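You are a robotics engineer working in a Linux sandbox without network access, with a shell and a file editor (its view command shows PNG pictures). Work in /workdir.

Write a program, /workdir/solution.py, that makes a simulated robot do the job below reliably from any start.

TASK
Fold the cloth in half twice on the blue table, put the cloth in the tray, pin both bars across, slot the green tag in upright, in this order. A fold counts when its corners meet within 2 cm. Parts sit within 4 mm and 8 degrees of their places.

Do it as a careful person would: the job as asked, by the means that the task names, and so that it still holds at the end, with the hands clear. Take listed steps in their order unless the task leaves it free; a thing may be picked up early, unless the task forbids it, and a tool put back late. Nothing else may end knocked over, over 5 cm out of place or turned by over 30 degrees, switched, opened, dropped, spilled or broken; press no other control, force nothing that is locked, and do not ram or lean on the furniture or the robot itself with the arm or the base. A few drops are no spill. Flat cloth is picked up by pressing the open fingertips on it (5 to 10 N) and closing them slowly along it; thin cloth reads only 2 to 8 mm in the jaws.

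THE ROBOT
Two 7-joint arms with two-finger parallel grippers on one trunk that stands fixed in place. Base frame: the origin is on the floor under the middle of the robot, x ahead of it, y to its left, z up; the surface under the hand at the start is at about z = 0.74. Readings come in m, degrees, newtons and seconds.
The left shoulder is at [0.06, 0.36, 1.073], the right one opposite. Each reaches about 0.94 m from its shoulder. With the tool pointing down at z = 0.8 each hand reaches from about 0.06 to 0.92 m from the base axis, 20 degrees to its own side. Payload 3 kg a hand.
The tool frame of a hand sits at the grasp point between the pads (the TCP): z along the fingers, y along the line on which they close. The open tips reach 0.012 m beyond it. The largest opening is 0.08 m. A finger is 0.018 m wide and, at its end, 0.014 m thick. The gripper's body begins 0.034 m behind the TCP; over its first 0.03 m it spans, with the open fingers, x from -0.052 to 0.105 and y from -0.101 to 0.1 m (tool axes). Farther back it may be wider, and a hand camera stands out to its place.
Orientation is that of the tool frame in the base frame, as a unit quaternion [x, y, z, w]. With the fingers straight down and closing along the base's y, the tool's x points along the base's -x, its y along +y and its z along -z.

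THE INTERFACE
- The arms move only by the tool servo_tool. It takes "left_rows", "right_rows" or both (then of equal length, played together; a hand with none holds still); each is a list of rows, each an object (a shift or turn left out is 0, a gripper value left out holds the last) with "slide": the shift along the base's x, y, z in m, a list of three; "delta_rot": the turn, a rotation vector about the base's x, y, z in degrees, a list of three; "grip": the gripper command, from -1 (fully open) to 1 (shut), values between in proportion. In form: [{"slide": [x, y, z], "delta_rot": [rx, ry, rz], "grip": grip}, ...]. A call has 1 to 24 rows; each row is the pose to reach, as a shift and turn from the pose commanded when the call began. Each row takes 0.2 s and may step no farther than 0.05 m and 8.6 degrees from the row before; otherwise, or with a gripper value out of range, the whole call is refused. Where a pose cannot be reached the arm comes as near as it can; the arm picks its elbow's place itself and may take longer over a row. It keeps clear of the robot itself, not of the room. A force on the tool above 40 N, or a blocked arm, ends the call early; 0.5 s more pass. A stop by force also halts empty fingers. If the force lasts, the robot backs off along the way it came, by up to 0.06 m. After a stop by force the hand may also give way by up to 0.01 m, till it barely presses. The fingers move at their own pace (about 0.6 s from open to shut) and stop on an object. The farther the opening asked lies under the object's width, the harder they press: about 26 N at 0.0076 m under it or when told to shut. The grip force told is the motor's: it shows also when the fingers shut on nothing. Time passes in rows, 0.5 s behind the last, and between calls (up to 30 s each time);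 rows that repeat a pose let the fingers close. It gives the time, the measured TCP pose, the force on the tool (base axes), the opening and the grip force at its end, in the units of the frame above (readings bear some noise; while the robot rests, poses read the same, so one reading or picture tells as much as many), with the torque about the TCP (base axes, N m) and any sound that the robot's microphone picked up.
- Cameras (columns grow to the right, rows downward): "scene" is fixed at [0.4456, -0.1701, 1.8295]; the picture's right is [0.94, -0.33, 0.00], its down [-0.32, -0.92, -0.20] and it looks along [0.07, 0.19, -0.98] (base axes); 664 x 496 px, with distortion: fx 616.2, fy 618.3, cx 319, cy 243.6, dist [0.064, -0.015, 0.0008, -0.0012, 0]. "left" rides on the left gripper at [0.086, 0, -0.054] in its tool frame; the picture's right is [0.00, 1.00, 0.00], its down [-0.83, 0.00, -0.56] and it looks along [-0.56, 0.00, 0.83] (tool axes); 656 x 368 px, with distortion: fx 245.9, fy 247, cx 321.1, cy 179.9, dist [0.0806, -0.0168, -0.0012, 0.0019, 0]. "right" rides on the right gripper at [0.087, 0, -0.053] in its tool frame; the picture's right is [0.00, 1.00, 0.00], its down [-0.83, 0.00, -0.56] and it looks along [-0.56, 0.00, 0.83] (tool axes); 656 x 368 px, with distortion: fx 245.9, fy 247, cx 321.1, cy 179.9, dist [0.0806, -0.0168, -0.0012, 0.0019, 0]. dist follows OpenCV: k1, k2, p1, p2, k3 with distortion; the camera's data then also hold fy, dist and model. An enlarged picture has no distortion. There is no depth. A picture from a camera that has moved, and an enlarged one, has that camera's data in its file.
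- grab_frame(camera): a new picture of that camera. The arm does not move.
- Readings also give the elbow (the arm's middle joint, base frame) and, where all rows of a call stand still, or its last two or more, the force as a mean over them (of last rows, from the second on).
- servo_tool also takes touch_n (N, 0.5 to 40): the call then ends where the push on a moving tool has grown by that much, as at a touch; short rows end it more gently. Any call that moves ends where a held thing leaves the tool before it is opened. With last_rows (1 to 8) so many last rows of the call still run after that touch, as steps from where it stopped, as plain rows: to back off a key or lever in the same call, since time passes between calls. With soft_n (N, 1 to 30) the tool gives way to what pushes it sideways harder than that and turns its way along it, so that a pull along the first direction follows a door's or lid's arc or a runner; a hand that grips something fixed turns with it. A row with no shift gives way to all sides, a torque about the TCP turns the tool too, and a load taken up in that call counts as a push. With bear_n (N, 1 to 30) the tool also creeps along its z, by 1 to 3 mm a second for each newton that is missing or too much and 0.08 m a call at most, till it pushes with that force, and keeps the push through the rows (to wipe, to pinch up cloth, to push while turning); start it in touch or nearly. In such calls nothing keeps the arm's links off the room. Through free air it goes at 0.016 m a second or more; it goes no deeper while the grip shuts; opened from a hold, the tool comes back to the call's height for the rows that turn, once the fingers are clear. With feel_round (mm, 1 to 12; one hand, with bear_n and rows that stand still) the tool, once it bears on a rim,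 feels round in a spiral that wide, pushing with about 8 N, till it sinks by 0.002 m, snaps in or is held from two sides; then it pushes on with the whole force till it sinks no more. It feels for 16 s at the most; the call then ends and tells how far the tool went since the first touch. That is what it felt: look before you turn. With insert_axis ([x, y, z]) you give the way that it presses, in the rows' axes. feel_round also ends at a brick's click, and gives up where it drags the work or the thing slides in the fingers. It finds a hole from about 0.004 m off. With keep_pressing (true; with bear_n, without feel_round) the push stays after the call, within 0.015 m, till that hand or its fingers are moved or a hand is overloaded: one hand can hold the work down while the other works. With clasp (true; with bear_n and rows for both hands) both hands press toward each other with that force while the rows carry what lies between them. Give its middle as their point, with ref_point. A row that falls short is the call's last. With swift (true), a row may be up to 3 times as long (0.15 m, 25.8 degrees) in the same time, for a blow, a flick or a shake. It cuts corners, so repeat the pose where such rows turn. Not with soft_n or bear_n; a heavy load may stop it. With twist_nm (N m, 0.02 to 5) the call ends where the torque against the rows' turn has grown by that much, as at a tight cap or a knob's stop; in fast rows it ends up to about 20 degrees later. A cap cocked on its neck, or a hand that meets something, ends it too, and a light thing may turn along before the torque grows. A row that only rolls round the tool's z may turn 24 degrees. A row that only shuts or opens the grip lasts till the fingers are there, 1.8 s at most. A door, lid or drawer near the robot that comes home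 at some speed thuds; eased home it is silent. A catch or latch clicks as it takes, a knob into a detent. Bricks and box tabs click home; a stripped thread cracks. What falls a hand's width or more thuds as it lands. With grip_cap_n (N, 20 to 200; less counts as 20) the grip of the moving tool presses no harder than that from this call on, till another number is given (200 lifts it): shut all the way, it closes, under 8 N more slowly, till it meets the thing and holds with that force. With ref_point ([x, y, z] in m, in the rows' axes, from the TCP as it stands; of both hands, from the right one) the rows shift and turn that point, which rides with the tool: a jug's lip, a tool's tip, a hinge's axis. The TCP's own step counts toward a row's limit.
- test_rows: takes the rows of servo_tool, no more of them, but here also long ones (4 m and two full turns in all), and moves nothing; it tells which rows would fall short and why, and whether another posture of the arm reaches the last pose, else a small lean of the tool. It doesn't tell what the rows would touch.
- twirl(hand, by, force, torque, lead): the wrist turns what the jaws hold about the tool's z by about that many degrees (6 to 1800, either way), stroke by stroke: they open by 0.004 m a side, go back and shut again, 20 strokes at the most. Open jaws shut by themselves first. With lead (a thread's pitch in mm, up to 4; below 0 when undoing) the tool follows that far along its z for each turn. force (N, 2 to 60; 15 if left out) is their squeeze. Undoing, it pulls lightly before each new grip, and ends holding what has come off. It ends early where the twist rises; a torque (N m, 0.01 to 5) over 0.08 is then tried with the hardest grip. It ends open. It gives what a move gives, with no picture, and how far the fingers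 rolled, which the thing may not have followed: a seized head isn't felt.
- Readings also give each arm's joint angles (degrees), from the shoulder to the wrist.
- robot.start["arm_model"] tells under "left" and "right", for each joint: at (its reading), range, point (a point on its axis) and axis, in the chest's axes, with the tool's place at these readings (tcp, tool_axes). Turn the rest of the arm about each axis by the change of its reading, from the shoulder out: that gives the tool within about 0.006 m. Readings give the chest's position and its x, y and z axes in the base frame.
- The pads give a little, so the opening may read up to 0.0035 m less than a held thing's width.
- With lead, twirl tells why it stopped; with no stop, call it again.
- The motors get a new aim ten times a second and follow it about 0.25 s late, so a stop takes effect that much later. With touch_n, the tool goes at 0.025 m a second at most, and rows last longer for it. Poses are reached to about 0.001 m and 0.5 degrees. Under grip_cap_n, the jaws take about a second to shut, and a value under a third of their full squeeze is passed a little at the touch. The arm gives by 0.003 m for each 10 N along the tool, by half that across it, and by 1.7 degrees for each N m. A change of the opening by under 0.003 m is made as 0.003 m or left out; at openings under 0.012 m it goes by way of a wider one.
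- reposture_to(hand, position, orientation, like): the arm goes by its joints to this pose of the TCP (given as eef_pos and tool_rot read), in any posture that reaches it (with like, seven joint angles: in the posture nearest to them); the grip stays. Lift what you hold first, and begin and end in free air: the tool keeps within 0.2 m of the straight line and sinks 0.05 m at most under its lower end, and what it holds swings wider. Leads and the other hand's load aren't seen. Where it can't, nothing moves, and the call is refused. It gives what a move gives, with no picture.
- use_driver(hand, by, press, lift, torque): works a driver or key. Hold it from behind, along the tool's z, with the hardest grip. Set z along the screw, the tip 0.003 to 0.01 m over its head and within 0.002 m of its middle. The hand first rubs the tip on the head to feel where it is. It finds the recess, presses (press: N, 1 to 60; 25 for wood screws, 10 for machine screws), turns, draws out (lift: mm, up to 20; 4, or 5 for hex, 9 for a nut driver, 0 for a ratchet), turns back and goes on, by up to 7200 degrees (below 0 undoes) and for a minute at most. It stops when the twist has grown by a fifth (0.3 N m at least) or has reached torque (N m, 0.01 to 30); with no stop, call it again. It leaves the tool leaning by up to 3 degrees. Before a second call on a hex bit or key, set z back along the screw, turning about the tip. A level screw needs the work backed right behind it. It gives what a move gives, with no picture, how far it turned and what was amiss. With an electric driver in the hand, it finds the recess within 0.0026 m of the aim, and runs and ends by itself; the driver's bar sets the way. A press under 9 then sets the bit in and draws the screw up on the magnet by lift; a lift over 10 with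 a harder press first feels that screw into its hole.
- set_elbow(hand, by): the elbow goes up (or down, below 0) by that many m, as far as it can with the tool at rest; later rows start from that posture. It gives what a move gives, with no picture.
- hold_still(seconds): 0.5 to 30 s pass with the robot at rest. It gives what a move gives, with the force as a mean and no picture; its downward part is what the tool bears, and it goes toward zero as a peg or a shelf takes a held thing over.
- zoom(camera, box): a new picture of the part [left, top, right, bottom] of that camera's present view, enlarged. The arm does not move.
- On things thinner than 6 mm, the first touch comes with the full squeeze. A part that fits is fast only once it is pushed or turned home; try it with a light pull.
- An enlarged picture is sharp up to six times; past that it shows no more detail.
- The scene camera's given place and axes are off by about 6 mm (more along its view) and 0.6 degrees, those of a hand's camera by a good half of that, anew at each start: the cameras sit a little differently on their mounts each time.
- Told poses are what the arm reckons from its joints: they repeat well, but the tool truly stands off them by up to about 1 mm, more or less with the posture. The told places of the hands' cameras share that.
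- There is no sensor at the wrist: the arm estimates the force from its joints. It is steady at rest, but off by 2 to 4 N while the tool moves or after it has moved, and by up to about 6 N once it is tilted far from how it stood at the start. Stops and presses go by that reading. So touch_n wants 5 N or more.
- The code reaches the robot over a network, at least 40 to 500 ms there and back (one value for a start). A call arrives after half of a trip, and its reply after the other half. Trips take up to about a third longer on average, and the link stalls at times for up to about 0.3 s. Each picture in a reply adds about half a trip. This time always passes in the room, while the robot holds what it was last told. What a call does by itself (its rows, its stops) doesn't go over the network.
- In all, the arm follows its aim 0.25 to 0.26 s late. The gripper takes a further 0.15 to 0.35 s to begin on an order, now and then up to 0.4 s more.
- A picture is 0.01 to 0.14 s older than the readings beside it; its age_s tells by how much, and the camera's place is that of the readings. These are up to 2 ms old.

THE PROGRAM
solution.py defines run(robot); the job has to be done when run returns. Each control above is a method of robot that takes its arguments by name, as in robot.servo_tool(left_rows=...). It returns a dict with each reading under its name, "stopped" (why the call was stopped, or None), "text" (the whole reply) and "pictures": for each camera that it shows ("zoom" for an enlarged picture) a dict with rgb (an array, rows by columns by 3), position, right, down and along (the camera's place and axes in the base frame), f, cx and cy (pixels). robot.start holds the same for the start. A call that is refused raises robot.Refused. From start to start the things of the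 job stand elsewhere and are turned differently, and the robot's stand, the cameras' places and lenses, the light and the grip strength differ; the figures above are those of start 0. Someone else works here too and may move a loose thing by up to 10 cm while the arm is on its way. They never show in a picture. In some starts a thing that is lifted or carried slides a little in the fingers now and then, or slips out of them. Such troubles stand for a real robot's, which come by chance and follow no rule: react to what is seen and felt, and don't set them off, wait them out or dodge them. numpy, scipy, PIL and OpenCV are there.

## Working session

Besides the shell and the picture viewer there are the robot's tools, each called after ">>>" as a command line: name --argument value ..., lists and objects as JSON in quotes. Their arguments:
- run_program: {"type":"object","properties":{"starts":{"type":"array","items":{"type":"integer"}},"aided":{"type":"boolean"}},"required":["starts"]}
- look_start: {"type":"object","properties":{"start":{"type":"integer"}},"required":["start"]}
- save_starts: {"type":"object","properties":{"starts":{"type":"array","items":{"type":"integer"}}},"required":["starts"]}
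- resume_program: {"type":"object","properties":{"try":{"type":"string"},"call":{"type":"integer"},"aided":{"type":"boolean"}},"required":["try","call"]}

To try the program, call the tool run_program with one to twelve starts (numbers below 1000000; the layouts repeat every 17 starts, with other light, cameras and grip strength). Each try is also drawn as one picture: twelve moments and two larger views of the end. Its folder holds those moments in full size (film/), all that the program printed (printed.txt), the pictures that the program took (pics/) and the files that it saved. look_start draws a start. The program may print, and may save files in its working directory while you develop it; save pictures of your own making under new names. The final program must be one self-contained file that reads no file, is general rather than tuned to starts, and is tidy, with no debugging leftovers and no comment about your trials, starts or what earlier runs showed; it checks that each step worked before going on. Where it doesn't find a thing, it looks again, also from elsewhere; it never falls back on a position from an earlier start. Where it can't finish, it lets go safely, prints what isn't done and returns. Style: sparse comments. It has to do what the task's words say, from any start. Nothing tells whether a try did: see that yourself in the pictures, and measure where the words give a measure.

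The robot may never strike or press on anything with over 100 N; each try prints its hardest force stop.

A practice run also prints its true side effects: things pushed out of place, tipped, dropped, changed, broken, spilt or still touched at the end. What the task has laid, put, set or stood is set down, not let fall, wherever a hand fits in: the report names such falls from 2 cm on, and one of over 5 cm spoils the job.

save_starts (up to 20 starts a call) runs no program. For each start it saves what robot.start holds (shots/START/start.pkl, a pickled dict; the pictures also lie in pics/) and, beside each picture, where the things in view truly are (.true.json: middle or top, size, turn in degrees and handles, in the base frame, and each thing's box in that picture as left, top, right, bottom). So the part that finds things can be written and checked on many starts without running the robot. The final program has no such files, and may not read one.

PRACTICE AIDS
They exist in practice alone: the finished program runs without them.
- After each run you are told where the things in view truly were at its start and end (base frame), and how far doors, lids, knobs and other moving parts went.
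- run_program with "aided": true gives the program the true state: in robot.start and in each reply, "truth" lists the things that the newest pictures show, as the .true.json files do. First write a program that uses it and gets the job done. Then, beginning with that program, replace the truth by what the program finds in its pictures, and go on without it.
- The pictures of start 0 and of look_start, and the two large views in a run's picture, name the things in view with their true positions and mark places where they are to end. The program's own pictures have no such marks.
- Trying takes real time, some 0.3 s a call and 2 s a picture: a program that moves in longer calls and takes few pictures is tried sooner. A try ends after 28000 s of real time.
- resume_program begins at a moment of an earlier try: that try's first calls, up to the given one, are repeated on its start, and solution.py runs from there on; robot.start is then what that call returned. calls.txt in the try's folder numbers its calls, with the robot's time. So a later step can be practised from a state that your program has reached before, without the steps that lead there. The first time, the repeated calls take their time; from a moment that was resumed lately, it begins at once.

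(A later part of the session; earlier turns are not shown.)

```bash
cd /workdir; ls; wc -l src/*.py; cat src/a_base.py; cat final.sh mk.sh
```

```text
__pycache__
ck
crop.py
dev
ed.py
final.sh
geo.py
last.sh
lg.sh
mk.sh
mont.py
p.py
pics
pv.py
res.sh
runs
seg.sh
shots
solution.py
src
src_bak1
src_bak2
src_bak3
src_bak4
src_bak5
src_bak6
src_bak7
src_bak8
src_bak9
start0
t_a.py
t_back.py
t_back2.py
t_bars.py
t_c.py
t_cal.py
t_fb.py
t_gap.py
t_hem.py
t_hem2.py
t_hole.py
t_hole2.py
t_ik.py
t_ik2.py
t_lays.py
t_lib.py
t_old.py
t_pairs.py
t_pin.py
t_s.py
t_slips.py
t_st.py
t_tab.py
t_tip.py
t_tip2.py
t_tip3.py
t_tray.py
t_v.py
t_wb.py
t_x.py
undefined.py
var
variants.txt
view
  144 src/a_base.py
  148 src/b_see.py
  276 src/c_find.py
  167 src/d_arms.py
   80 src/dbg.py
  737 src/e_job.py
   14 src/f_run.py
 1566 total
"""Fold a cloth twice, lay it in the tray, pin both bars across it and slot the green tag in.

The second fold is made over one of the bars, which then carries the cloth to the tray.
"""
import re
from contextlib import suppress
from itertools import permutations, product

import cv2
import numpy as np
from scipy.ndimage import map_coordinates, median_filter
from scipy.optimize import least_squares
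from scipy.spatial.transform import Rotation

X, Y, Z = np.eye(3)
HANDS = ("left", "right")
SIDE = {"left": 1, "right": -1}
SHOULDER = {"left": np.array([0.06, 0.36, 1.073]), "right": np.array([0.06, -0.36, 1.073])}
CAMERA = np.array([0.086, 0, -0.054])
CAMERA_AXES = np.array([[0, 1, 0], [-0.83, 0, -0.56], [-0.56, 0, 0.83]])
FINGER_ROW = 228
STRETCH = 0.705

TABLE = 0.74
CLOTH = (0.26, 0.36)
BAR = (0.25, 0.022)
BAR_HEIGHT = 0.016
HOLE = 0.113
BAR_GRIP = TABLE + 0.0155
BAR_PITCH = -6
ROD_GRIP = 0.085
ROD_LEAD = 0.025
SPAN = 0.16
EDGE = 0.195
LEGS = 0.338
HANG = 0.995
MEET = 0.02
SLACKS = (0, 0.001, 0.002, 0.003)
TRAY = (0.257, 0.207)
RIM = TABLE + 0.035
PINS = (-0.05, 0.05)
POCKET = -0.135
TAG = (0.05, 0.07)
TAG_THICKNESS = 0.004
TAG_TOP = TABLE + 0.075
TAG_GRIP = TAG_TOP - 0.012


class GiveUp(Exception):
    """The job cannot be finished."""


class Mishap(Exception):
    """A move did not go as planned; the step may be tried again."""


def vec(*values):
    return np.array(values, float)


def unit(v):
    return v / np.linalg.norm(v)


def level(p, z):
    return vec(p[0], p[1], z)


def heading(yaw):
    return vec(np.cos(np.radians(yaw)), np.sin(np.radians(yaw)), 0)


def bearing(v):
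    return float(np.degrees(np.arctan2(v[1], v[0])))


def wrap(angle, period=360):
    return (angle + period / 2) % period - period / 2


def spin(axis, angle):
    return Rotation.from_rotvec(axis * angle, degrees=True)


def facing(yaw, pitch=0.0):
    """Fingers down and closing across `yaw`; the camera rides behind, and rises with `pitch`."""
    return spin(Z, yaw) * spin(Y, pitch + 180)


def yaw_of(turn):
    return bearing(turn.apply(Y)) - 90


def wrist_yaw(hand, turn):
    """The yaw of a turn, counted within the range that this wrist can sweep."""
    centre = -90 if hand == "left" else 70
    return centre + wrap(yaw_of(turn) - centre)


def opposed(hand, course, pitch):
    """The turn with which the hands face each other, the right one looking along `course`."""
    return facing(course - 180 * (hand == "left"), pitch)


def walk(offsets, step):
    """Evenly spaced points along a chain of offsets from the origin."""
    chain = np.array([np.zeros(3), *offsets])
    way = np.r_[0, np.cumsum(np.linalg.norm(np.diff(chain, axis=0), axis=1))]
    marks = np.linspace(0, way[-1], int(np.ceil(way[-1] / step)) + 1)[1:]
    return np.transpose([np.interp(marks, way, part) for part in chain.T])


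def opening(width):
    return float(np.clip(1 - width / 0.04, -1, 1))


def outside(a, b, size):
    """Signed distance from the outline of a centred rectangle."""
    return np.maximum(np.abs(a) - size[0] / 2, np.abs(b) - size[1] / 2)


def gap_to(points, thing, size):
    """Signed distance from the outline of a thing, given as (middle, heading)."""
    offset = points - thing[0]
    return outside(offset @ heading(thing[1]), offset @ heading(thing[1] + 90), size)


def stretch(hand, position, turn):
    """How far the wrist is from the shoulder in this pose."""
    along = turn.apply(Z)
    offset = position - 0.207 * along - SHOULDER[hand]
    return float(np.hypot(offset @ along, np.linalg.norm(np.cross(offset, along)) - 0.088))


def leaning(hand, position, turn, pivot, axis=None, most=40):
    """The pose, swung about the pivot no further than it takes to bring it within reach."""
    outward = np.cross(level(pivot - SHOULDER[hand], 0), Z)
    axis = unit(outward) if axis is None else axis * np.sign(axis @ outward)
    for angle in range(most + 1):
        swing = spin(axis, angle)
        pose = pivot + swing.apply(position - pivot), swing * turn
        if stretch(hand, *pose) <= STRETCH:
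            break
    return pose
#!/bin/bash
cd /workdir; cat src/a_base.py src/b_see.py src/c_find.py src/d_arms.py src/e_job.py src/f_run.py | grep -v '# dbg$' > solution.py; python -m py_compile solution.py; grep -n "note(\|say(\|check(self\|strip(\|dbg\|DBG" solution.py
python3 undefined.py all
#!/bin/bash
# dev build: mk.sh extra files
cd /workdir; cat src/a_base.py src/dbg.py src/b_see.py src/c_find.py src/d_arms.py src/e_job.py "$@" > solution.py; python -m py_compile solution.py
python3 undefined.py
```

```bash
cd /workdir; cat src/e_job.py
```

```text
class Job:
    def __init__(self, robot):
        self.arms = Arms(robot)
        self.corner = self.cloth = self.tray = self.tag = self.rod = self.leg = self.back_tip = self.hem = None
        self.bars = []
        self.offset = ROD_GRIP
        self.to_do = ["fold the cloth twice", "put it in the tray", "pin both bars", "slot the green tag"]

    def spot(self, x, y, z):
        """A place measured from the table's near right corner."""
        return level(self.corner + vec(x, y, 0), z)

    def attempt(self, step, *hands, tries=4):
        """Repeats a step till it works; after a mishap the hands let go and draw back."""
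        for _ in range(tries):
            try:
                return step()
            except Mishap as mishap:
                trouble = mishap
                note("MISHAP", step.__name__, mishap)  # dbg
                self.arms.let_go(*hands)
                for hand in hands:
                    self.arms.settle(hand)
        raise GiveUp(trouble)

    # Finding things

    def overviews(self, middle):
        """Wide views of the table: the scene camera's first, then the hands'."""
        arms = self.arms
        arms.home(*HANDS)
        yield arms.view("scene")
        for hand, yaw, offset in (("right", 0, -0.1), ("left", 0, 0.15), ("right", 50, 0), ("left", -50, 0)):
            view = arms.look(hand, level(middle + offset * Y, TABLE), yaw, 10, 0.48)
            arms.home(hand)
            yield view

    def survey(self):
        middle = vec(0.6, 0, TABLE)
        for view in self.overviews(middle):
            self.corner = find_table(view) if self.corner is None else self.corner
            self.cloth = self.cloth or find_cloth(view, middle - 0.1 * Y, 0.25)
            self.tray = self.tray or find_tray(view, middle + 0.2 * Y, 0.25)
            check(self, "survey")  # dbg
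            if self.corner is not None and self.cloth and self.tray:
                return
        raise GiveUp("the table, the cloth and the tray were not all found")

    def calibrate(self, hand):
        """Corrects the hand's camera by three views of the open cloth; gives the last, widest one."""
        arms, side = self.arms, SIDE[hand]
        for _ in range(3):
            middle = self.cloth[0]
            end = middle + side * 0.1 * Y
            views = [arms.look(hand, end, -160 * side, 0, 0.27), arms.look(hand, end, -90 * side, 10, 0.19),
                     arms.look(hand, middle - 0.02 * X, 0, 8, 0.42)]
            self.cloth = find_cloth(views[-1], middle, 0.12) or self.cloth
            mount = find_mount(views, *self.cloth)
            note("mount", hand, mount is not None and (np.degrees(mount[:3]), mount[3:] * 1000))  # dbg
            if mount is not None:
                arms.mount[hand] = mount
                return views[-1]
        raise GiveUp(f"the {hand} camera could not be checked on the cloth")

    def prepare(self):
        self.survey()
        self.calibrate("left")
        self.arms.home("left")
        view = self.calibrate("right")
        corner = find_table(view)
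        if corner is not None and np.linalg.norm(corner - self.corner) < 0.04:
            self.corner = corner
        self.bars = find_bars(view, self.spot(0.38, 0.2, TABLE), 0.2)
        green = find_green(view, self.spot(0.35, 0.35, TAG_TOP), 0.25)
        self.tag = (self.spot(0.3, 0.35, TAG_TOP) if green is None else green.mean(0)), 90
        check(self, "survey")  # dbg

    def locate_tray(self, hand):
        for yaw, distance in ((90, 0.33), (90, 0.42), (30, 0.45)):
            for _ in range(2):
                guess = self.tray[0]
                found = find_tray(self.arms.look(hand, guess, -SIDE[hand] * yaw, 5, distance), guess, 0.13)
                if not found:
                    break
                self.tray = found
                check(self, "tray")  # dbg
                if np.linalg.norm(found[0] - guess) < 0.03:
                    return
        raise GiveUp("the tray is not to be seen")

    def locate_bar(self, guess, yaw=0):
        """The middle and heading of the loose bar nearest to the robot, and any other one in sight."""
        views = [(guess, yaw, 0.28), (guess, yaw, 0.42), (guess, 60, 0.36),
                 (self.spot(0.25, 0.2, TABLE), 0, 0.45), (self.spot(0.25, 0.5, TABLE), 50, 0.45)]
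        for target, yaw, distance in views:
            for _ in range(2):
                view = self.arms.look("right", target, yaw, 5, distance, width=0.08)
                loose = [bar for bar in find_bars(view, target, 0.2) if gap_to(bar[0], self.tray, TRAY) > 0]
                if not loose:
                    break
                nearest, *others = sorted(loose, key=lambda bar: bar[0][0])
                self.bars = others or [bar for bar in self.bars if gap_to(bar[0], nearest, BAR) > 0.01]
                bar = refine_bar(view, *nearest)
                if bar and np.linalg.norm(bar[0] - target) < 0.05 and distance < 0.3:
                    check(self, "bar", *bar)  # dbg
                    return *bar, others
                target, distance = nearest[0], 0.28
        raise GiveUp("a bar is not to be seen")

    def locate_rod(self):
        """Finds the bar that lies under the cloth by its bare end."""
        middle, course = self.rod
        self.arms.home("left")
        for yaw, distance in ((course, 0.28), (course, 0.36), (course + 40, 0.3)):
            found = find_rod(self.arms.look("right", middle, yaw, 5, distance, width=0.08), middle, course)
            if found:
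                self.rod = found
                check(self, "bar", *found)  # dbg
                return
        raise GiveUp("the bar under the cloth is not to be seen")

    def locate_tag(self, hand, guess):
        """The green tag's place and heading, and whether it stands upright."""
        wide = [(self.spot(0.25, y, TAG_TOP), 0.4) for y in (0.3, 0.5)]
        for target, distance in [(guess, 0.2), (guess, 0.32), *wide]:
            for _ in range(3):
                view = self.arms.look(hand, level(target, TAG_TOP), 0, -5, distance, width=0.08)
                green = find_green(view, level(target, TAG_TOP), 0.25)
                if green is None:
                    break
                place = green.mean(0)
                if distance < 0.3 and np.linalg.norm((place - target)[:2]) < 0.03:
                    fallen = find_fallen_tag(view, place)
                    if fallen:
                        # Only a tag that lies flat keeps its outline when seen from elsewhere.
                        again = find_fallen_tag(self.arms.look(hand, fallen[0], -50 * SIDE[hand], -5, 0.25), place)
                        fallen = fallen if again and np.linalg.norm(again[0] - fallen[0]) < 0.012 else None
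                    found = fallen or find_tag(view, place)
                    note("REL tag", found, bool(fallen), [(t["centre"], t["yaw"], t["tilt"]) for t in truths("green tag")])  # dbg
                    if found:
                        return *found, not fallen
                target, distance = place, 0.2
        raise GiveUp("the green tag is not to be seen")

    def cloth_ends(self, width):
        """Brings each hand over its end of the flat cloth; gives the middles of those ends."""
        arms = self.arms
        for _ in range(4):
            middle, yaw = self.cloth
            along = heading(yaw + 90)
            for hand in HANDS:
                arms.rise(hand, 0.85)
            arms.move({hand: (level(middle + SIDE[hand] * 0.15 * along, 0.86), opposed(hand, yaw + 90, 5))
                       for hand in HANDS}, width=0.08, rest=1)
            views = {hand: arms.view(hand) for hand in HANDS}
            ends = {hand: find_cloth_end(views[hand], middle + SIDE[hand] * CLOTH[1] / 2 * along,
                                         SIDE[hand] * along, width) for hand in HANDS}
            check(self, "ends", ends)  # dbg
            if all(end is not None for end in ends.values()):
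                self.cloth = (ends["left"] + ends["right"]) / 2, bearing(ends["left"] - ends["right"]) - 90
                return ends
            arms.home("left")
            self.cloth = find_cloth(arms.look("right", middle, 0, 8, 0.42), middle, 0.15, width) or self.cloth
        raise GiveUp("the cloth does not lie as it should")

    # Handling the bars

    def choose_grip(self, middle, course, others):
        """How far short of a bar's middle the hand can reach it and has room, if anywhere."""
        along, across = heading(course), heading(course + 90)
        for offset in (ROD_GRIP, 0.1):
            point = level(middle - offset * along, BAR_GRIP)
            tips = point + np.outer([-0.023, 0.023], across)
            room = [gap_to(self.tag[0] + np.outer([0, 0.06], X), (point - 0.027 * along, course), (0.19, 0.23)),
                    gap_to(tips, self.tray, TRAY), *(gap_to(tips, bar, BAR) for bar in others)]
            if np.min(room) > 0.008 and stretch("right", point, facing(course, BAR_PITCH)) < STRETCH:
                return offset
        return None

    def way_out(self, middle, course):
        """How far a bar has to go back along itself to be clear of the tags."""
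        tip = middle + BAR[0] / 2 * heading(course) - self.tag[0]
        return min(0.24, max(tip[1] + 0.07, 0) / max(heading(course)[1], 0.5)) * (tip[0] > -0.06)

    def draw_bar(self, middle, course):
        """Slides a bar that cannot be gripped into the open, with both fingertips pressed on its end."""
        arms, along = self.arms, heading(course)
        point = level(middle - 0.095 * along, TABLE + BAR_HEIGHT)
        position, turn = leaning("right", point + 0.012 * Z, facing(wrap(course - 90, 180)), point, along, 26)
        back = -max(self.way_out(middle, course), 0.06) * along
        nearer = -max(np.linalg.norm((point + back - SHOULDER["right"])[:2]) - 0.74, 0) * X
        self.bars.insert(0, (middle + back + nearer, course))
        arms.go("right", position + 0.08 * Z, turn, width=0.02)
        arms.go("right", position + 0.015 * Z, step=0.02)
        arms.go("right", position - 0.003 * Z, step=0.003, touch_n=6)
        arms.grip(["right"], [None] * 4, bear_n=6)
        arms.trace(["right"], [back, back + nearer], 0.008, bear_n=6)
        arms.rise("right", 0.88)

    def close_on_bar(self, point, turn, width):
        arms = self.arms
        arms.rise("right", point[2] + 0.07)
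        arms.go("right", point + 0.07 * Z, turn, width=width)
        arms.go("right", point + 0.025 * Z, step=0.015)
        if not arms.lower("right", point):
            raise Mishap("the fingers met something above the bar")
        arms.grip(["right"], [0], grip_cap_n=200)
        if abs(arms.width("right") - BAR[1]) > 0.004:
            raise Mishap("the bar was missed")

    def bar_slide(self):
        """How far the held bar lies ahead of its place in the right hand, judged by its near hole."""
        position, turn = self.arms.pose("right")
        frame = turn * facing(0, BAR_PITCH).inv()
        expected = position + frame.apply(vec(self.offset - HOLE, 0, TABLE + BAR_HEIGHT - BAR_GRIP))
        hole = find_hole(self.arms.view("right", fingers=False), expected, frame.apply(X), frame.apply(Y))
        note("in hand", None if hole is None else frame.inv().apply(hole - expected) * 1000)  # dbg
        check(self, "held", "right")  # dbg
        return np.inf if hole is None else (hole - expected) @ frame.apply(X)

    def set_bar_down(self, middle, course):
        """Carries the held bar low over the table, and lays it with its middle at the given place."""
        arms = self.arms
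        position, turn = arms.pose("right")
        point = level(middle - self.offset * heading(course), BAR_GRIP)
        self.bars.insert(0, (level(middle, TABLE + BAR_HEIGHT), course))
        turn = spin(Z, course - yaw_of(turn)) * turn
        arms.go("right", self.spot(0.16, 0.2, max(position[2], 0.86)), turn, step=0.03)
        arms.settle("right", 12)
        arms.go("right", level(point, position[2]), step=0.03)
        arms.go("right", point + 0.03 * Z, step=0.02)
        arms.lower("right", point)
        arms.grip(["right"], [0.04])
        arms.trace(["right"], [0.025 * Z, 0.06 * heading(course) + 0.105 * Z], 0.025)

    def take_bar(self):
        """Lifts a loose bar by its near end and brings it round the tags into the open.

        Gives the slide that the camera reads for a bar that has not slid.
        """
        arms = self.arms
        for _ in range(4):
            guess = min((bar[0] for bar in self.bars), key=lambda middle: middle[0], default=self.spot(0.38, 0.2, TABLE))
            middle, course, others = self.locate_bar(guess)
            course = 70 + wrap(course - 70, 180)
            self.offset = self.choose_grip(middle, course, others)
            note("grip", self.offset, others)  # dbg
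            if self.offset:
                break
            self.draw_bar(middle, course)
        else:
            raise GiveUp("a bar lies where it cannot be gripped")
        self.bars.insert(0, (middle, course))
        point = level(middle - self.offset * heading(course), BAR_GRIP)
        self.close_on_bar(point, facing(course, BAR_PITCH), 0.033)
        slide = self.bar_slide()
        if abs(slide) > 0.008:
            raise Mishap("the bar was moved")
        try:
            arms.shift(["right"], 0.04 * Z, step=0.01)
            arms.trace(["right"], [-self.way_out(middle, course) * heading(course),
                                   self.spot(0.16, 0.11, BAR_GRIP) - point], 0.025)
        except Mishap:
            self.bars[0] = level(arms.place("right") + middle - point, middle[2]), course
            raise
        self.bars.pop(0)
        return slide

    # The first fold

    def check_cloth_held(self):
        if not all(0.001 < self.arms.width(hand) < 0.012 for hand in HANDS):
            raise Mishap("the cloth is not in both hands")

    def pinch_midline(self):
        """Gathers both ends of the midline; the jaws stand a little askew, as the cloth's corners do."""
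        arms = self.arms
        ends, course = self.cloth_ends(CLOTH[0]), self.cloth[1] + 90
        arms.move({hand: (level(ends[hand] - SIDE[hand] * 0.026 * heading(course), TABLE + 0.022),
                          opposed(hand, course - VAR['yaw'], 5)) for hand in HANDS}, step=0.025, width=0.044)
        for hand in HANDS:
            arms.shift([hand], -0.014 * Z, step=0.002, touch_n=5)
        arms.grip(HANDS, [0.044, 0.044, *np.linspace(0.044, 0, 9), 0, 0], bear_n=5, grip_cap_n=40)
        self.check_cloth_held()
        arms.move({hand: (arms.place(hand) + 0.045 * Z, opposed(hand, course, 5)) for hand in HANDS}, step=0.012)
        arms.shift(HANDS, 0.085 * Z, step=0.012)
        self.check_cloth_held()

    def pinch_fold(self, ends):
        """Takes the folded strip up again, sliding the fingers up to its fold; a hand that misses goes lower."""
        arms, yaw, empty = self.arms, self.cloth[1], HANDS
        across, along = heading(yaw), heading(yaw + 90)
< truncated lines 295-438 >
...)) > 0.008:
            raise Mishap("the rod was moved")

    def stroke_fold(self):
        """Strokes the fold back along the rod, lest the upper layer creep out over the lower one when lifted."""
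        arms, (middle, course) = self.arms, self.rod
        along = heading(course)
        start = level(middle + ((self.cloth[0] - middle) @ along - 0.028) * along, TABLE + 0.035)
        arms.home("left")
        arms.go("right", level(start, 0.88), facing(course, BAR_PITCH), width=0)
        arms.settle("right")
        arms.go("right", start + 0.025 * Z, step=0.02)
        arms.trace(["right"], [-0.025 * Z, -0.025 * Z - 0.039 * along], 0.004)
        arms.rise("right", 0.84)
        strip(self, "dragged")  # dbg

    def lift_strip(self):
        """Lifts the rod with the strip hanging over it."""
        arms = self.arms
        self.drape_over_rod()
        try:
            self.stroke_fold()
            self.grip_rod()
            arms.go("right", level(arms.place("right"), HANG), step=0.012)
        except Mishap:
            arms.let_go("right")
            self.locate_rod()
            raise

    def present_rod(self):
        """Brings the cloth on the rod over the bare table, where the left hand takes the rod's tip."""
        position, turn = self.arms.pose("right")
        self.arms.swing(["right"], position, self.spot(0.09, 0.13, position[2]), 90 - yaw_of(turn), pace=5)
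        self.arms.settle("right", 12)
        say(self, "turned")  # dbg
        self.attempt(self.clamp)

    def hang_on_rod(self):
        self.attempt(self.lay_out_rod, "right", tries=6)
        self.attempt(self.lift_strip, *HANDS)
        self.arms.swing(["right"], np.zeros(3), 0.12 * X, 0)
        self.arms.settle("right", 12)

    def trail(self, length, floor, depth):
        """Lands a hanging leg and drags it, sinking by that depth, till its hem lies flat."""
        ahead = self.rod_axes()[1]
        touch = (floor + length - self.arms.place("right")[2]) * Z
        self.arms.trace(HANDS, [touch + 0.009 * Z, touch + 0.04 * ahead - 0.58 * depth * Z, touch + 0.07 * ahead - depth * Z])

    def lay_front_leg(self, floor):
        arms, (along, ahead) = self.arms, self.rod_axes()
        self.trail(self.leg, floor, 0.019 if self.leg > 0.186 else 0.015)
        say(self, "drag")  # dbg
        for pull in (0.012, 0.03, 0.045):
            arms.trace(HANDS, [pull * ahead, (pull - 0.033) * ahead], 0.01)
            near = level(self.leg_tip(0, 0), floor + 0.001)
            self.hem = find_hem(arms.zoom("left", near), near, along)
            if self.hem is not None:
                return
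        raise GiveUp("the hem is not seen where it was laid")

    def lay_back_leg(self, floor):
        """Lands the back leg behind the front one's hem, and drags it on till their corners meet."""
        arms, length, hem = self.arms, LEGS - self.leg, self.hem.mean(0)
        position, (along, ahead) = arms.place("right"), self.rod_axes()
        say(self, "hover")  # dbg
        note("REL hem", ((self.hem - position) @ np.array([ahead, along]).T * 1000).round().tolist())  # dbg
        start = ((hem - position) @ ahead - 0.026) * ahead + (floor + length + 0.012 - position[2]) * Z
        side = np.clip((hem - position) @ along - self.back_tip - 0.005, -0.022, 0.02) * along
        arms.trace(HANDS, [start, start + side], 0.01)
        self.trail(length, floor, 0.026)
        for unseen, give in ((0.015, 0.001), (0, 0.003), (0, 0.003)):
            say(self, "trailed")  # dbg
            corner = find_upper_hem(arms.zoom("left", hem), hem - 0.012 * ahead, along)
            behind = unseen if corner is None else (hem - corner) @ ahead
            note("BACK", self.hem.tolist(), floor)  # dbg
            note("REL behind", corner is not None, round(behind * 1000), "side", round(side @ along * 1000))  # dbg
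            if behind < 0.008:
                break
            arms.shift(HANDS, min(behind - give, 0.035) * ahead, step=0.005, rest=1)
        say(self, "dragged")  # dbg

    def lay(self, floor, room=np.inf):
        """Lays the hanging cloth down folded, and leans the fold forward as far as there is room."""
        arms, ahead = self.arms, self.rod_axes()[1]
        self.lay_front_leg(floor)
        self.lay_back_leg(floor)
        position, reach = arms.place("right"), LEGS - self.leg - 0.046
        onward = max(min(self.hem.mean(0) @ ahead + reach, room) - position @ ahead, 0) * ahead
        arms.trace(HANDS, [(TABLE + 0.085 - position[2]) * Z, onward + (TABLE + 0.068 - position[2]) * Z])
        arms.shift(HANDS, -0.014 * Z, step=0.005, touch_n=8)
        say(self, "laid")  # dbg
        self.unclamp()

    def check_corners(self):
        """The left hand looks down on the corners; gives how far apart they lie."""
        along, ahead = self.rod_axes()
        view = self.arms.look("left", self.hem[0] + 0.015 * ahead, bearing(-along), 0, 0.2, True)
        note("HEM", self.hem.tolist())  # dbg
        say(self, "free")  # dbg
        corners = find_corners(view, self.hem, along)
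        if corners is None:
            return np.inf
        note("REL estimate", round(np.linalg.norm(corners[:, None] - corners, axis=2).max() * 1000, 1))  # dbg
        return np.linalg.norm(corners[:, None] - corners, axis=2).max()

    def fold_crosswise(self):
        """Lays the cloth down from the rod, again if its corners do not meet."""
        arms = self.arms
        for slack in SLACKS:
            self.present_rod()
            arms.swing(HANDS, np.zeros(3), np.clip(0.44 - arms.place("right")[0], -0.04, 0) * X, 0)
            self.lay(TABLE)
            arms.shift(["right"], vec(0.016, 0, -0.025), step=0.012)
            if self.check_corners() < MEET + slack - 0.001:
                return
            arms.home("left")
            self.attempt(self.take_up, "right")
        raise GiveUp("the cloth's corners do not meet")

    def take_up(self):
        """Lifts the folded cloth with the rod short of the fold, so that the front leg hangs longer."""
        arms = self.arms
        if not arms.holds("right"):
            self.locate_rod()
            self.grip_rod()
        position, (along, ahead) = arms.place("right"), self.rod_axes()
        position = level(position + ((self.hem.mean(0) - position) @ ahead + 0.138) * ahead, TABLE + 0.03)
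        self.rod = level(position + self.offset * along, TABLE + BAR_HEIGHT), bearing(along)
        arms.go("right", position, step=0.006)
        self.lift_rod(HANG)

    def lift_rod(self, height):
        """Lifts the rod on a curve back over the corners, which then have least way to slide."""
        arms, (along, ahead) = self.arms, self.rod_axes()
        overhang = (self.hem.mean(0) - arms.place("right")) @ along - EDGE + 0.005
        arms.shift(["right"], np.clip(overhang, -0.02, 0.03) * along, step=0.006)
        say(self, "pushed")  # dbg
        rise = (height - arms.place("right")[2]) * Z
        arms.trace(["right"], [share * rise - back * ahead for share, back in zip((0.12, 0.4, 0.72, 1), VAR["back"])])

    def lay_in_tray(self):
        arms = self.arms
        for _ in range(3):
            middle, yaw = self.tray
            goal = level(middle + spin(Z, yaw).apply(vec(-0.106, 0.065 - EDGE, 0)), HANG + 0.02)
            arms.swing(HANDS, arms.place("right"), goal, yaw + 90 - yaw_of(arms.turn("right")))
            seen = find_tray(arms.view("left"), middle, 0.13)
            note("REL tray now", seen and (seen[0] - middle) * 1000)  # dbg
            if not seen or np.linalg.norm(seen[0] - middle) < 0.01:
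                break
            self.tray = seen
        self.lay(TABLE + 0.004, middle @ self.rod_axes()[1] + PINS[1] - 0.02)
        note("REL rod in tray", np.round((arms.place("right") - middle) * 1000))  # dbg

    def stow(self):
        """Moves the folded cloth into the tray, again if the corners do not meet there, and draws the rod out."""
        arms = self.arms
        arms.home("left")
        self.attempt(self.take_up, "right")
        self.locate_tray("left")
        for slack in SLACKS:
            self.present_rod()
            self.lay_in_tray()
            if self.check_corners() < MEET + slack - 0.001:
                break
            arms.home("left")
            self.lift_rod(HANG + 0.02)
        else:
            raise GiveUp("the cloth's corners do not meet in the tray")
        arms.shift(["right"], -0.19 * self.rod_axes()[0], step=0.012)
        if self.check_corners() > MEET + 0.006:
            raise GiveUp("the fold came apart as the bar was drawn out")
        arms.home("left")

    # Pinning and tagging

    def push_home(self, hand, seat, loose, play):
        """Lowers the held part into its seat; if it lands on a rim, it is tried all round, first along `loose`."""
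        arms, height = self.arms, self.arms.place(hand)[2]
        for i, j in sorted(product(range(-2, 3), range(-1, 2)), key=lambda hop: hop[0] ** 2 + 1.5 * hop[1] ** 2):
            point = seat + 0.003 * (i * loose + j * np.cross(Z, loose))
            arms.rise(hand, height)
            arms.go(hand, level(point, height), rest=1)
            arms.lower(hand, point - 0.002 * Z, 0.003, 6)
            note("seat", (arms.place(hand) - seat) * 1000)  # dbg
            if arms.place(hand)[2] < seat[2] + play:
                return point
        return None

    def pin_bar(self, pins):
        """Sets a loose bar on the pair of pins that stands this far from the tray's middle."""
        arms = self.arms
        still = self.take_bar()
        self.locate_tray("left")
        arms.home("left")
        middle, course = self.tray[0] + pins * heading(self.tray[1]), self.tray[1] + 90
        along, turn = heading(course), facing(course, BAR_PITCH)
        seat = level(middle - self.offset * along, BAR_GRIP + RIM - TABLE)
        arms.go("right", level(arms.place("right"), seat[2] + 0.045), turn)
        arms.go("right", seat + 0.045 * Z, rest=1)
        slide = self.bar_slide() - still
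        if abs(slide) < 0.008:
            arms.go("right", seat - slide * along + 0.028 * Z, step=0.01)
            point = self.push_home("right", seat - slide * along, along, 0.004)
            if point is not None:
                arms.grip(["right"], [0.034, 0.034])
                middle = level(point + (self.offset + slide) * along, RIM)
                if is_pinned(arms.look("right", middle, course - 90, -10, 0.27, width=0.08), middle, course):
                    return
                self.close_on_bar(point, turn, 0.04)
            arms.rise("right", seat[2] + 0.045)
        self.set_bar_down(self.spot(0.1, 0.21, TABLE), 90)
        raise Mishap("the bar did not go onto its pins")

    def pin_bars(self):
        with suppress(Mishap):
            self.set_bar_down(self.spot(0.1, 0.21, TABLE), 90)
        for pins in PINS:
            self.attempt(lambda: self.pin_bar(pins), "right", tries=7)

    def take_standing_tag(self, hand, top, course):
        """Lifts the tag by its faces; gives the hand's shift and turn over a pocket that faces the robot."""
        arms, yaw = self.arms, -90 * SIDE[hand]
        arms.go(hand, top + 0.05 * Z, facing(yaw + wrap(course - 90, 180)), width=0.03)
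        arms.lower(hand, level(top, TAG_GRIP), force=6)
        arms.grip([hand], [0.012, 0])
        if not 0.001 < arms.width(hand) < 2 * TAG_THICKNESS:
            raise Mishap("the tag was missed")
        arms.shift([hand], 0.06 * Z, step=0.008)
        return np.zeros(3), facing(yaw)

    def take_fallen_tag(self, middle, course):
        """Slides the tag into the open, and there takes it by its edges with the hand leaning forward."""
        arms, clearing = self.arms, self.spot(0.15, 0.2, TABLE)
        for _ in range(4):
            if np.linalg.norm(middle - clearing) < 0.05 and abs(course) < 30:
                break
            arms.go("right", middle + 0.1 * Z, facing(90), width=0)
            arms.go("right", middle + 0.03 * Z, step=0.02)
            arms.go("right", middle + 0.005 * Z, step=0.003, touch_n=5)
            arms.grip(["right"], [None] * 4, bear_n=6)
            arms.go("right", level(clearing, arms.place("right")[2]), step=0.006, bear_n=6)
            arms.go("right", arms.place("right"), facing(90 - np.clip(course, -90, 150)), bear_n=6)
            middle, course, _ = self.locate_tag("right", clearing)
        point = middle + 0.023 * heading(course)
        arms.go("right", point + 0.08 * Z, facing(course, 40), width=0.064)
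        arms.go("right", point + 0.025 * Z, step=0.02)
        arms.go("right", point + 0.005 * Z, step=0.002, touch_n=5)
        arms.shift(["right"], 0.0015 * Z)
        arms.grip(["right"], [0.056, 0])
        if abs(arms.width("right") - TAG[0]) > 0.005:
            raise Mishap("the tag was missed")
        height = arms.place("right")[2] - TABLE - TAG_THICKNESS / 2
        arms.go("right", level(point, TAG_GRIP + 0.06), step=0.01)
        return -height * X, facing(0, -50)

    def slot_tag(self):
        arms, stand = self.arms, self.tag[0]
        pocket = self.tray[0] + POCKET * heading(self.tray[1])
        hand = min(HANDS, key=lambda h: max(stretch(h, level(p, TAG_GRIP), facing(0)) for p in (stand, pocket)))
        arms.home(*HANDS)
        self.locate_tray(hand)
        square = spin(Z, self.tray[1])
        pocket = level(self.tray[0] + square.apply(POCKET * X), TAG_GRIP - 0.001)
        place, course, upright = self.locate_tag(hand, stand)
        self.tag = place, course
        if upright:
            shift, turn = self.take_standing_tag(hand, place, course)
        else:
            arms.home(hand)
            hand = "right"
            shift, turn = self.take_fallen_tag(place, course)
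        seat, turn, position = pocket + square.apply(shift), square * turn, arms.place(hand)
        arms.go(hand, vec(seat[0] + 0.02, min(position[1], seat[1]), position[2]), turn, step=0.03)
        arms.go(hand, level(seat, position[2]), step=0.03)
        arms.go(hand, seat + 0.055 * Z, step=0.01, rest=2)
        check(self, "held", hand)  # dbg
        if self.push_home(hand, seat, square.apply(X), 0.025) is None:
            arms.rise(hand, position[2])
            arms.go(hand, self.spot(0.15, 0.25, position[2]))
            raise Mishap("the tag did not go into its pocket")
        arms.grip([hand], [arms.width(hand) + 0.018] * 2)
        place, course, upright = self.locate_tag(hand, pocket)
        self.tag = place, course
        if not upright or np.linalg.norm((place - pocket)[:2]) > 0.007:
            raise Mishap("the tag does not stand in its pocket")

    def work(self):
        self.prepare()
        self.attempt(self.fold_lengthwise, *HANDS)
        self.hang_on_rod()
        self.fold_crosswise()
        self.to_do.pop(0)
        self.stow()
        self.to_do.pop(0)
        self.pin_bars()
        self.to_do.pop(0)
        self.attempt(self.slot_tag, *HANDS, tries=7)
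        self.to_do.pop(0)
```

```bash
cd /workdir; sed -n 290,445p src/e_job.py; cat src/f_run.py; cat dev/r4.py; cat variants.txt
```

```text
    def pinch_fold(self, ends):
        """Takes the folded strip up again, sliding the fingers up to its fold; a hand that misses goes lower."""
        arms, yaw, empty = self.arms, self.cloth[1], HANDS
        across, along = heading(yaw), heading(yaw + 90)
        for depth in (0.05, 0.0525, 0.054):
            arms.move({hand: (level(ends[hand] - 0.056 * across - SIDE[hand] * 0.033 * along, TABLE + 0.067),
                              opposed(hand, yaw + 90, 5)) for hand in empty}, width=0.04)
            arms.trace(empty, [-depth * Z, 0.01 * across - depth * Z], 0.01)
            if max(arms.place(hand)[2] for hand in empty) > TABLE + 0.022:
                raise Mishap("the fingers met something on the cloth")
            with suppress(Mishap):
                arms.grip(empty, [0.03, 0.02, 0.01, 0], grip_cap_n=40)
            empty = [hand for hand in HANDS if arms.width(hand) <= 0.001]
            if not empty:
                break
            note("MISHAP pinch", empty)  # dbg
            arms.grip(empty, [0.04])
        self.check_cloth_held()
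        arms.trace(HANDS, [0.1 * t * across + 0.123 * (1 - (1 - t) ** 1.3) * Z for t in np.linspace(0.1, 1, 10)], 0.013)
        self.check_cloth_held()
        way = arms.place("left") - arms.place("right")
        slack = (CLOTH[1] - 0.066) * unit(way) - way
        if slack @ way > 0.002:
            arms.move({hand: (arms.place(hand) + SIDE[hand] * 0.45 * slack, arms.turn(hand)) for hand in HANDS}, step=0.01)

    def drape(self, middle, yaw):
        """Lays the cloth that hangs by its fold down as a strip, trailing the hems so that none curls."""
        arms, paths = self.arms, {}
        start = level(middle + 0.1 * heading(yaw), TABLE + 0.139)
        arms.swing(HANDS, arms.between(), start, yaw + 90 - bearing(arms.place("left") - arms.between()), pace=3)
        chain = spin(Z, yaw).apply([(0, 0, -0.012), (-0.045, 0, -0.026), (-0.08, 0, -0.037), (-0.15, 0, -0.119)])
        for hand in HANDS:
            paths[hand] = [(*leaning(hand, point, opposed(hand, yaw + 90, 5), point), None)
                           for point in arms.place(hand) + walk(chain, 0.01)]
        self.cloth = middle, yaw
        arms.play(paths)
        arms.grip(HANDS, [0.04, 0.04])
        arms.shift(HANDS, 0.1 * Z, step=0.025)
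        strip(self, "draped")  # dbg

    def fold_lengthwise(self):
        self.pinch_midline()
        self.drape(self.spot(0.23, 0.22, TABLE), 0)

    # The second fold

    def lay_out_rod(self):
        """Lays a bar across the table's near edge, to fold the strip over."""
        self.arms.home("left")
        self.take_bar()
        place = self.spot(0.052, 0.233, TABLE + BAR_HEIGHT)
        self.set_bar_down(place, 0)
        self.arms.settle("right")
        middle, course, _ = self.locate_bar(place - 0.02 * X)
        self.rod = middle, wrap(course, 180)
        if np.linalg.norm(middle - place) > 0.015 or abs(self.rod[1]) > 3:
            self.bars.insert(0, self.rod)
            raise Mishap("the bar does not lie where it was put")

    def drape_over_rod(self):
        """Lays the strip across the rod, a little off its middle, till it lies so."""
        aim, bias = vec(EDGE - ROD_GRIP - CLOTH[0] / 4, -ROD_LEAD, 0), vec(0.005, 0, 0)
        for again in range(5):
            ends = self.cloth_ends(CLOTH[0] / 2)
            middle, course = self.rod
            miss = spin(Z, -course).apply(self.cloth[0] - middle) - aim
            note("REL strip miss", np.round(miss[:2] * 1000, 1), "yaw", round(self.cloth[1] - course, 1))  # dbg
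            if abs(miss[0]) < 0.012 and abs(miss[1]) < 0.007 and abs(self.cloth[1] - course) < 4:
                return
            bias -= 0.5 * np.clip(miss, -0.01, 0.01) * (again > 0)
            self.pinch_fold(ends)
            self.drape(middle + spin(Z, course).apply(aim + bias), course)
            self.locate_rod()
        raise GiveUp("the strip does not come to lie right over the bar")

    def rod_axes(self):
        """The way the held rod points, and the way that the cloth is laid down across it."""
        course = yaw_of(self.arms.turn("right"))
        return heading(course), heading(course - 90)

    def leg_tip(self, side, length):
        """Where a leg's corners hang, if it is that long and that far ahead of the rod."""
        along, ahead = self.rod_axes()
        return self.arms.place("right") + EDGE * along + side * ahead - length * Z

    def level_rod(self):
        """Tilts the right hand till the rod, which may have sagged in the fingers, is level."""
        arms, length = self.arms, self.offset + BAR[0] / 2
        position, (along, ahead) = arms.place("right"), self.rod_axes()
        tip = position + length * along + (TABLE - BAR_GRIP) * Z
        arms.grip(["left"], [0.06, 0.06])
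        arms.rise("left", position[2] + 0.03)
        arms.go("left", position + (SPAN + 0.17) * along + 0.04 * Z, facing(bearing(-along), BAR_PITCH))
        for _ in range(4):
            sag = find_sag(arms.look("left", tip - 0.09 * Z, bearing(-along), -30, 0.24), tip, ahead)
            note("REL sag", round(sag * 1000, 1))  # dbg
            check(self, "held", "right")  # dbg
            if abs(sag) < 0.004:
                return
            arms.go("right", position, spin(ahead, np.clip(np.degrees(sag / length), -2, 8)) * arms.turn("right"))
        raise Mishap("the rod does not come level")

    def measure_leg(self):
        """How far the front leg hangs below the hand, by a low view and one from above."""
        arms, usual = self.arms, self.leg_tip(0.019, 0.198)
        position, (along, _) = arms.place("right"), self.rod_axes()
        views = [arms.look("left", usual, bearing(-along), -30, 0.26, True)]
        say(self, "A")  # dbg
        arms.go("left", position + (SPAN + 0.11) * along + 0.03 * Z, facing(bearing(-along), BAR_PITCH))
        arms.go("left", position + SPAN * along + 0.03 * Z, rest=2)
        views.append(arms.zoom("left", usual))
        tips = [find_leg_tip(view, usual, along) for view in views]
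        slopes = [(tip - view.eye) @ along / (view.eye - tip)[2] for tip, view in zip(tips, views)]
        length = (position - usual)[2] + (tips[1] - tips[0]) @ along / (slopes[0] - slopes[1])
        note("REL leg", round(length * 1000, 1))  # dbg
        if not 0.15 < length < 0.25:
            raise Mishap("the cloth does not hang as it should")
        return length

    def clamp(self):
        """Levels the rod and measures the cloth on it; then the left hand grips the rod through the cloth."""
        arms = self.arms
        self.level_rod()
        self.leg = self.measure_leg()
        arms.shift(["left"], -0.026 * Z, step=0.013)
        arms.grip(["left"], [*np.repeat([0.048, 0.04, 0.035, 0.031, 0.028], 2), 0], grip_cap_n=40)
        if abs(arms.width("left") - BAR[1] - 0.003) > 0.005:
            raise Mishap("the left hand missed the rod")
        usual, along = self.leg_tip(-0.025, LEGS - self.leg), self.rod_axes()[0]
        self.back_tip = (find_leg_tip(arms.zoom("left", usual), usual, along) - arms.place("right")) @ along
        say(self, "C")  # dbg
        note("REL back", np.round(self.back_tip * 1000, 1))  # dbg

    def unclamp(self):
        arms, along = self.arms, self.rod_axes()[0]
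        arms.grip(["left"], [0.044])
        arms.trace(["left"], [0.014 * along + 0.02 * Z, 0.07 * along + 0.09 * Z], 0.025)

    def grip_rod(self):
        arms = self.arms
        middle, course = self.rod
        self.offset = ROD_GRIP
        point, turn = level(middle - ROD_GRIP * heading(course), BAR_GRIP), facing(course, BAR_PITCH)
        arms.home("left")
        arms.go("right", level(middle + 0.07 * heading(course), 0.92), turn, width=0.04)
        arms.settle("right")
        self.close_on_bar(point, turn, 0.04)
        if abs(self.bar_slide()) > 0.008:
            raise Mishap("the rod was moved")

    def stroke_fold(self):
        """Strokes the fold back along the rod, lest the upper layer creep out over the lower one when lifted."""
        arms, (middle, course) = self.arms, self.rod
        along = heading(course)
        start = level(middle + ((self.cloth[0] - middle) @ along - 0.028) * along, TABLE + 0.035)


def run(robot):
    job = Job(robot)
    try:
        job.work()
    except (GiveUp, Mishap, robot.Refused) as trouble:
        print(f"Not done: {', '.join(job.to_do)} ({trouble}).")
        with suppress(robot.Refused):
            job.arms.let_go(*HANDS)
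    else:
        print("Done.")
    with suppress(Mishap, robot.Refused):
        job.arms.home(*HANDS)


VAR = {}
def variant():
    import os
    for i in range(100):
        try:
            os.close(os.open("/workdir/var/%d" % i, os.O_CREAT | os.O_EXCL)); return i
        except FileExistsError: pass
def run(robot):
    V = eval(open("/workdir/variants.txt").read()); VAR.update(V[variant() % len(V)])
    robot = Counted(robot).fill(); job = Job(robot); arms = job.arms
    note("REL VARIANT", VAR)
    A = lambda n, *h: (n, lambda: job.attempt(getattr(job, n), *h, tries=7))
    P = lambda n: (n, getattr(job, n))
    try:
        plan = [P("prepare"), A("fold_lengthwise", *HANDS), P("hang_on_rod"), P("fold_crosswise"), P("stow"), P("pin_bars"), A("slot_tag", *HANDS)]
        steps(robot, job, plan[:VAR.get("n", 9)])
        say(job, "END")
    except Exception:
        import traceback; note("CRASH", traceback.format_exc()[-300:].replace("\n", " | "))
[dict(yaw=y,back=b,n=5) for y,b in ((7,(0,.05,.11,.13)),(11,(0,.05,.11,.13)),(11,(0,.03,.08,.11)),(7,(0,.05,.11,.13)),(11,(0,.05,.11,.13)),(7,(0,.03,.08,.11)),(7,(0,.05,.11,.13)),(11,(0,.05,.11,.13)))]
```

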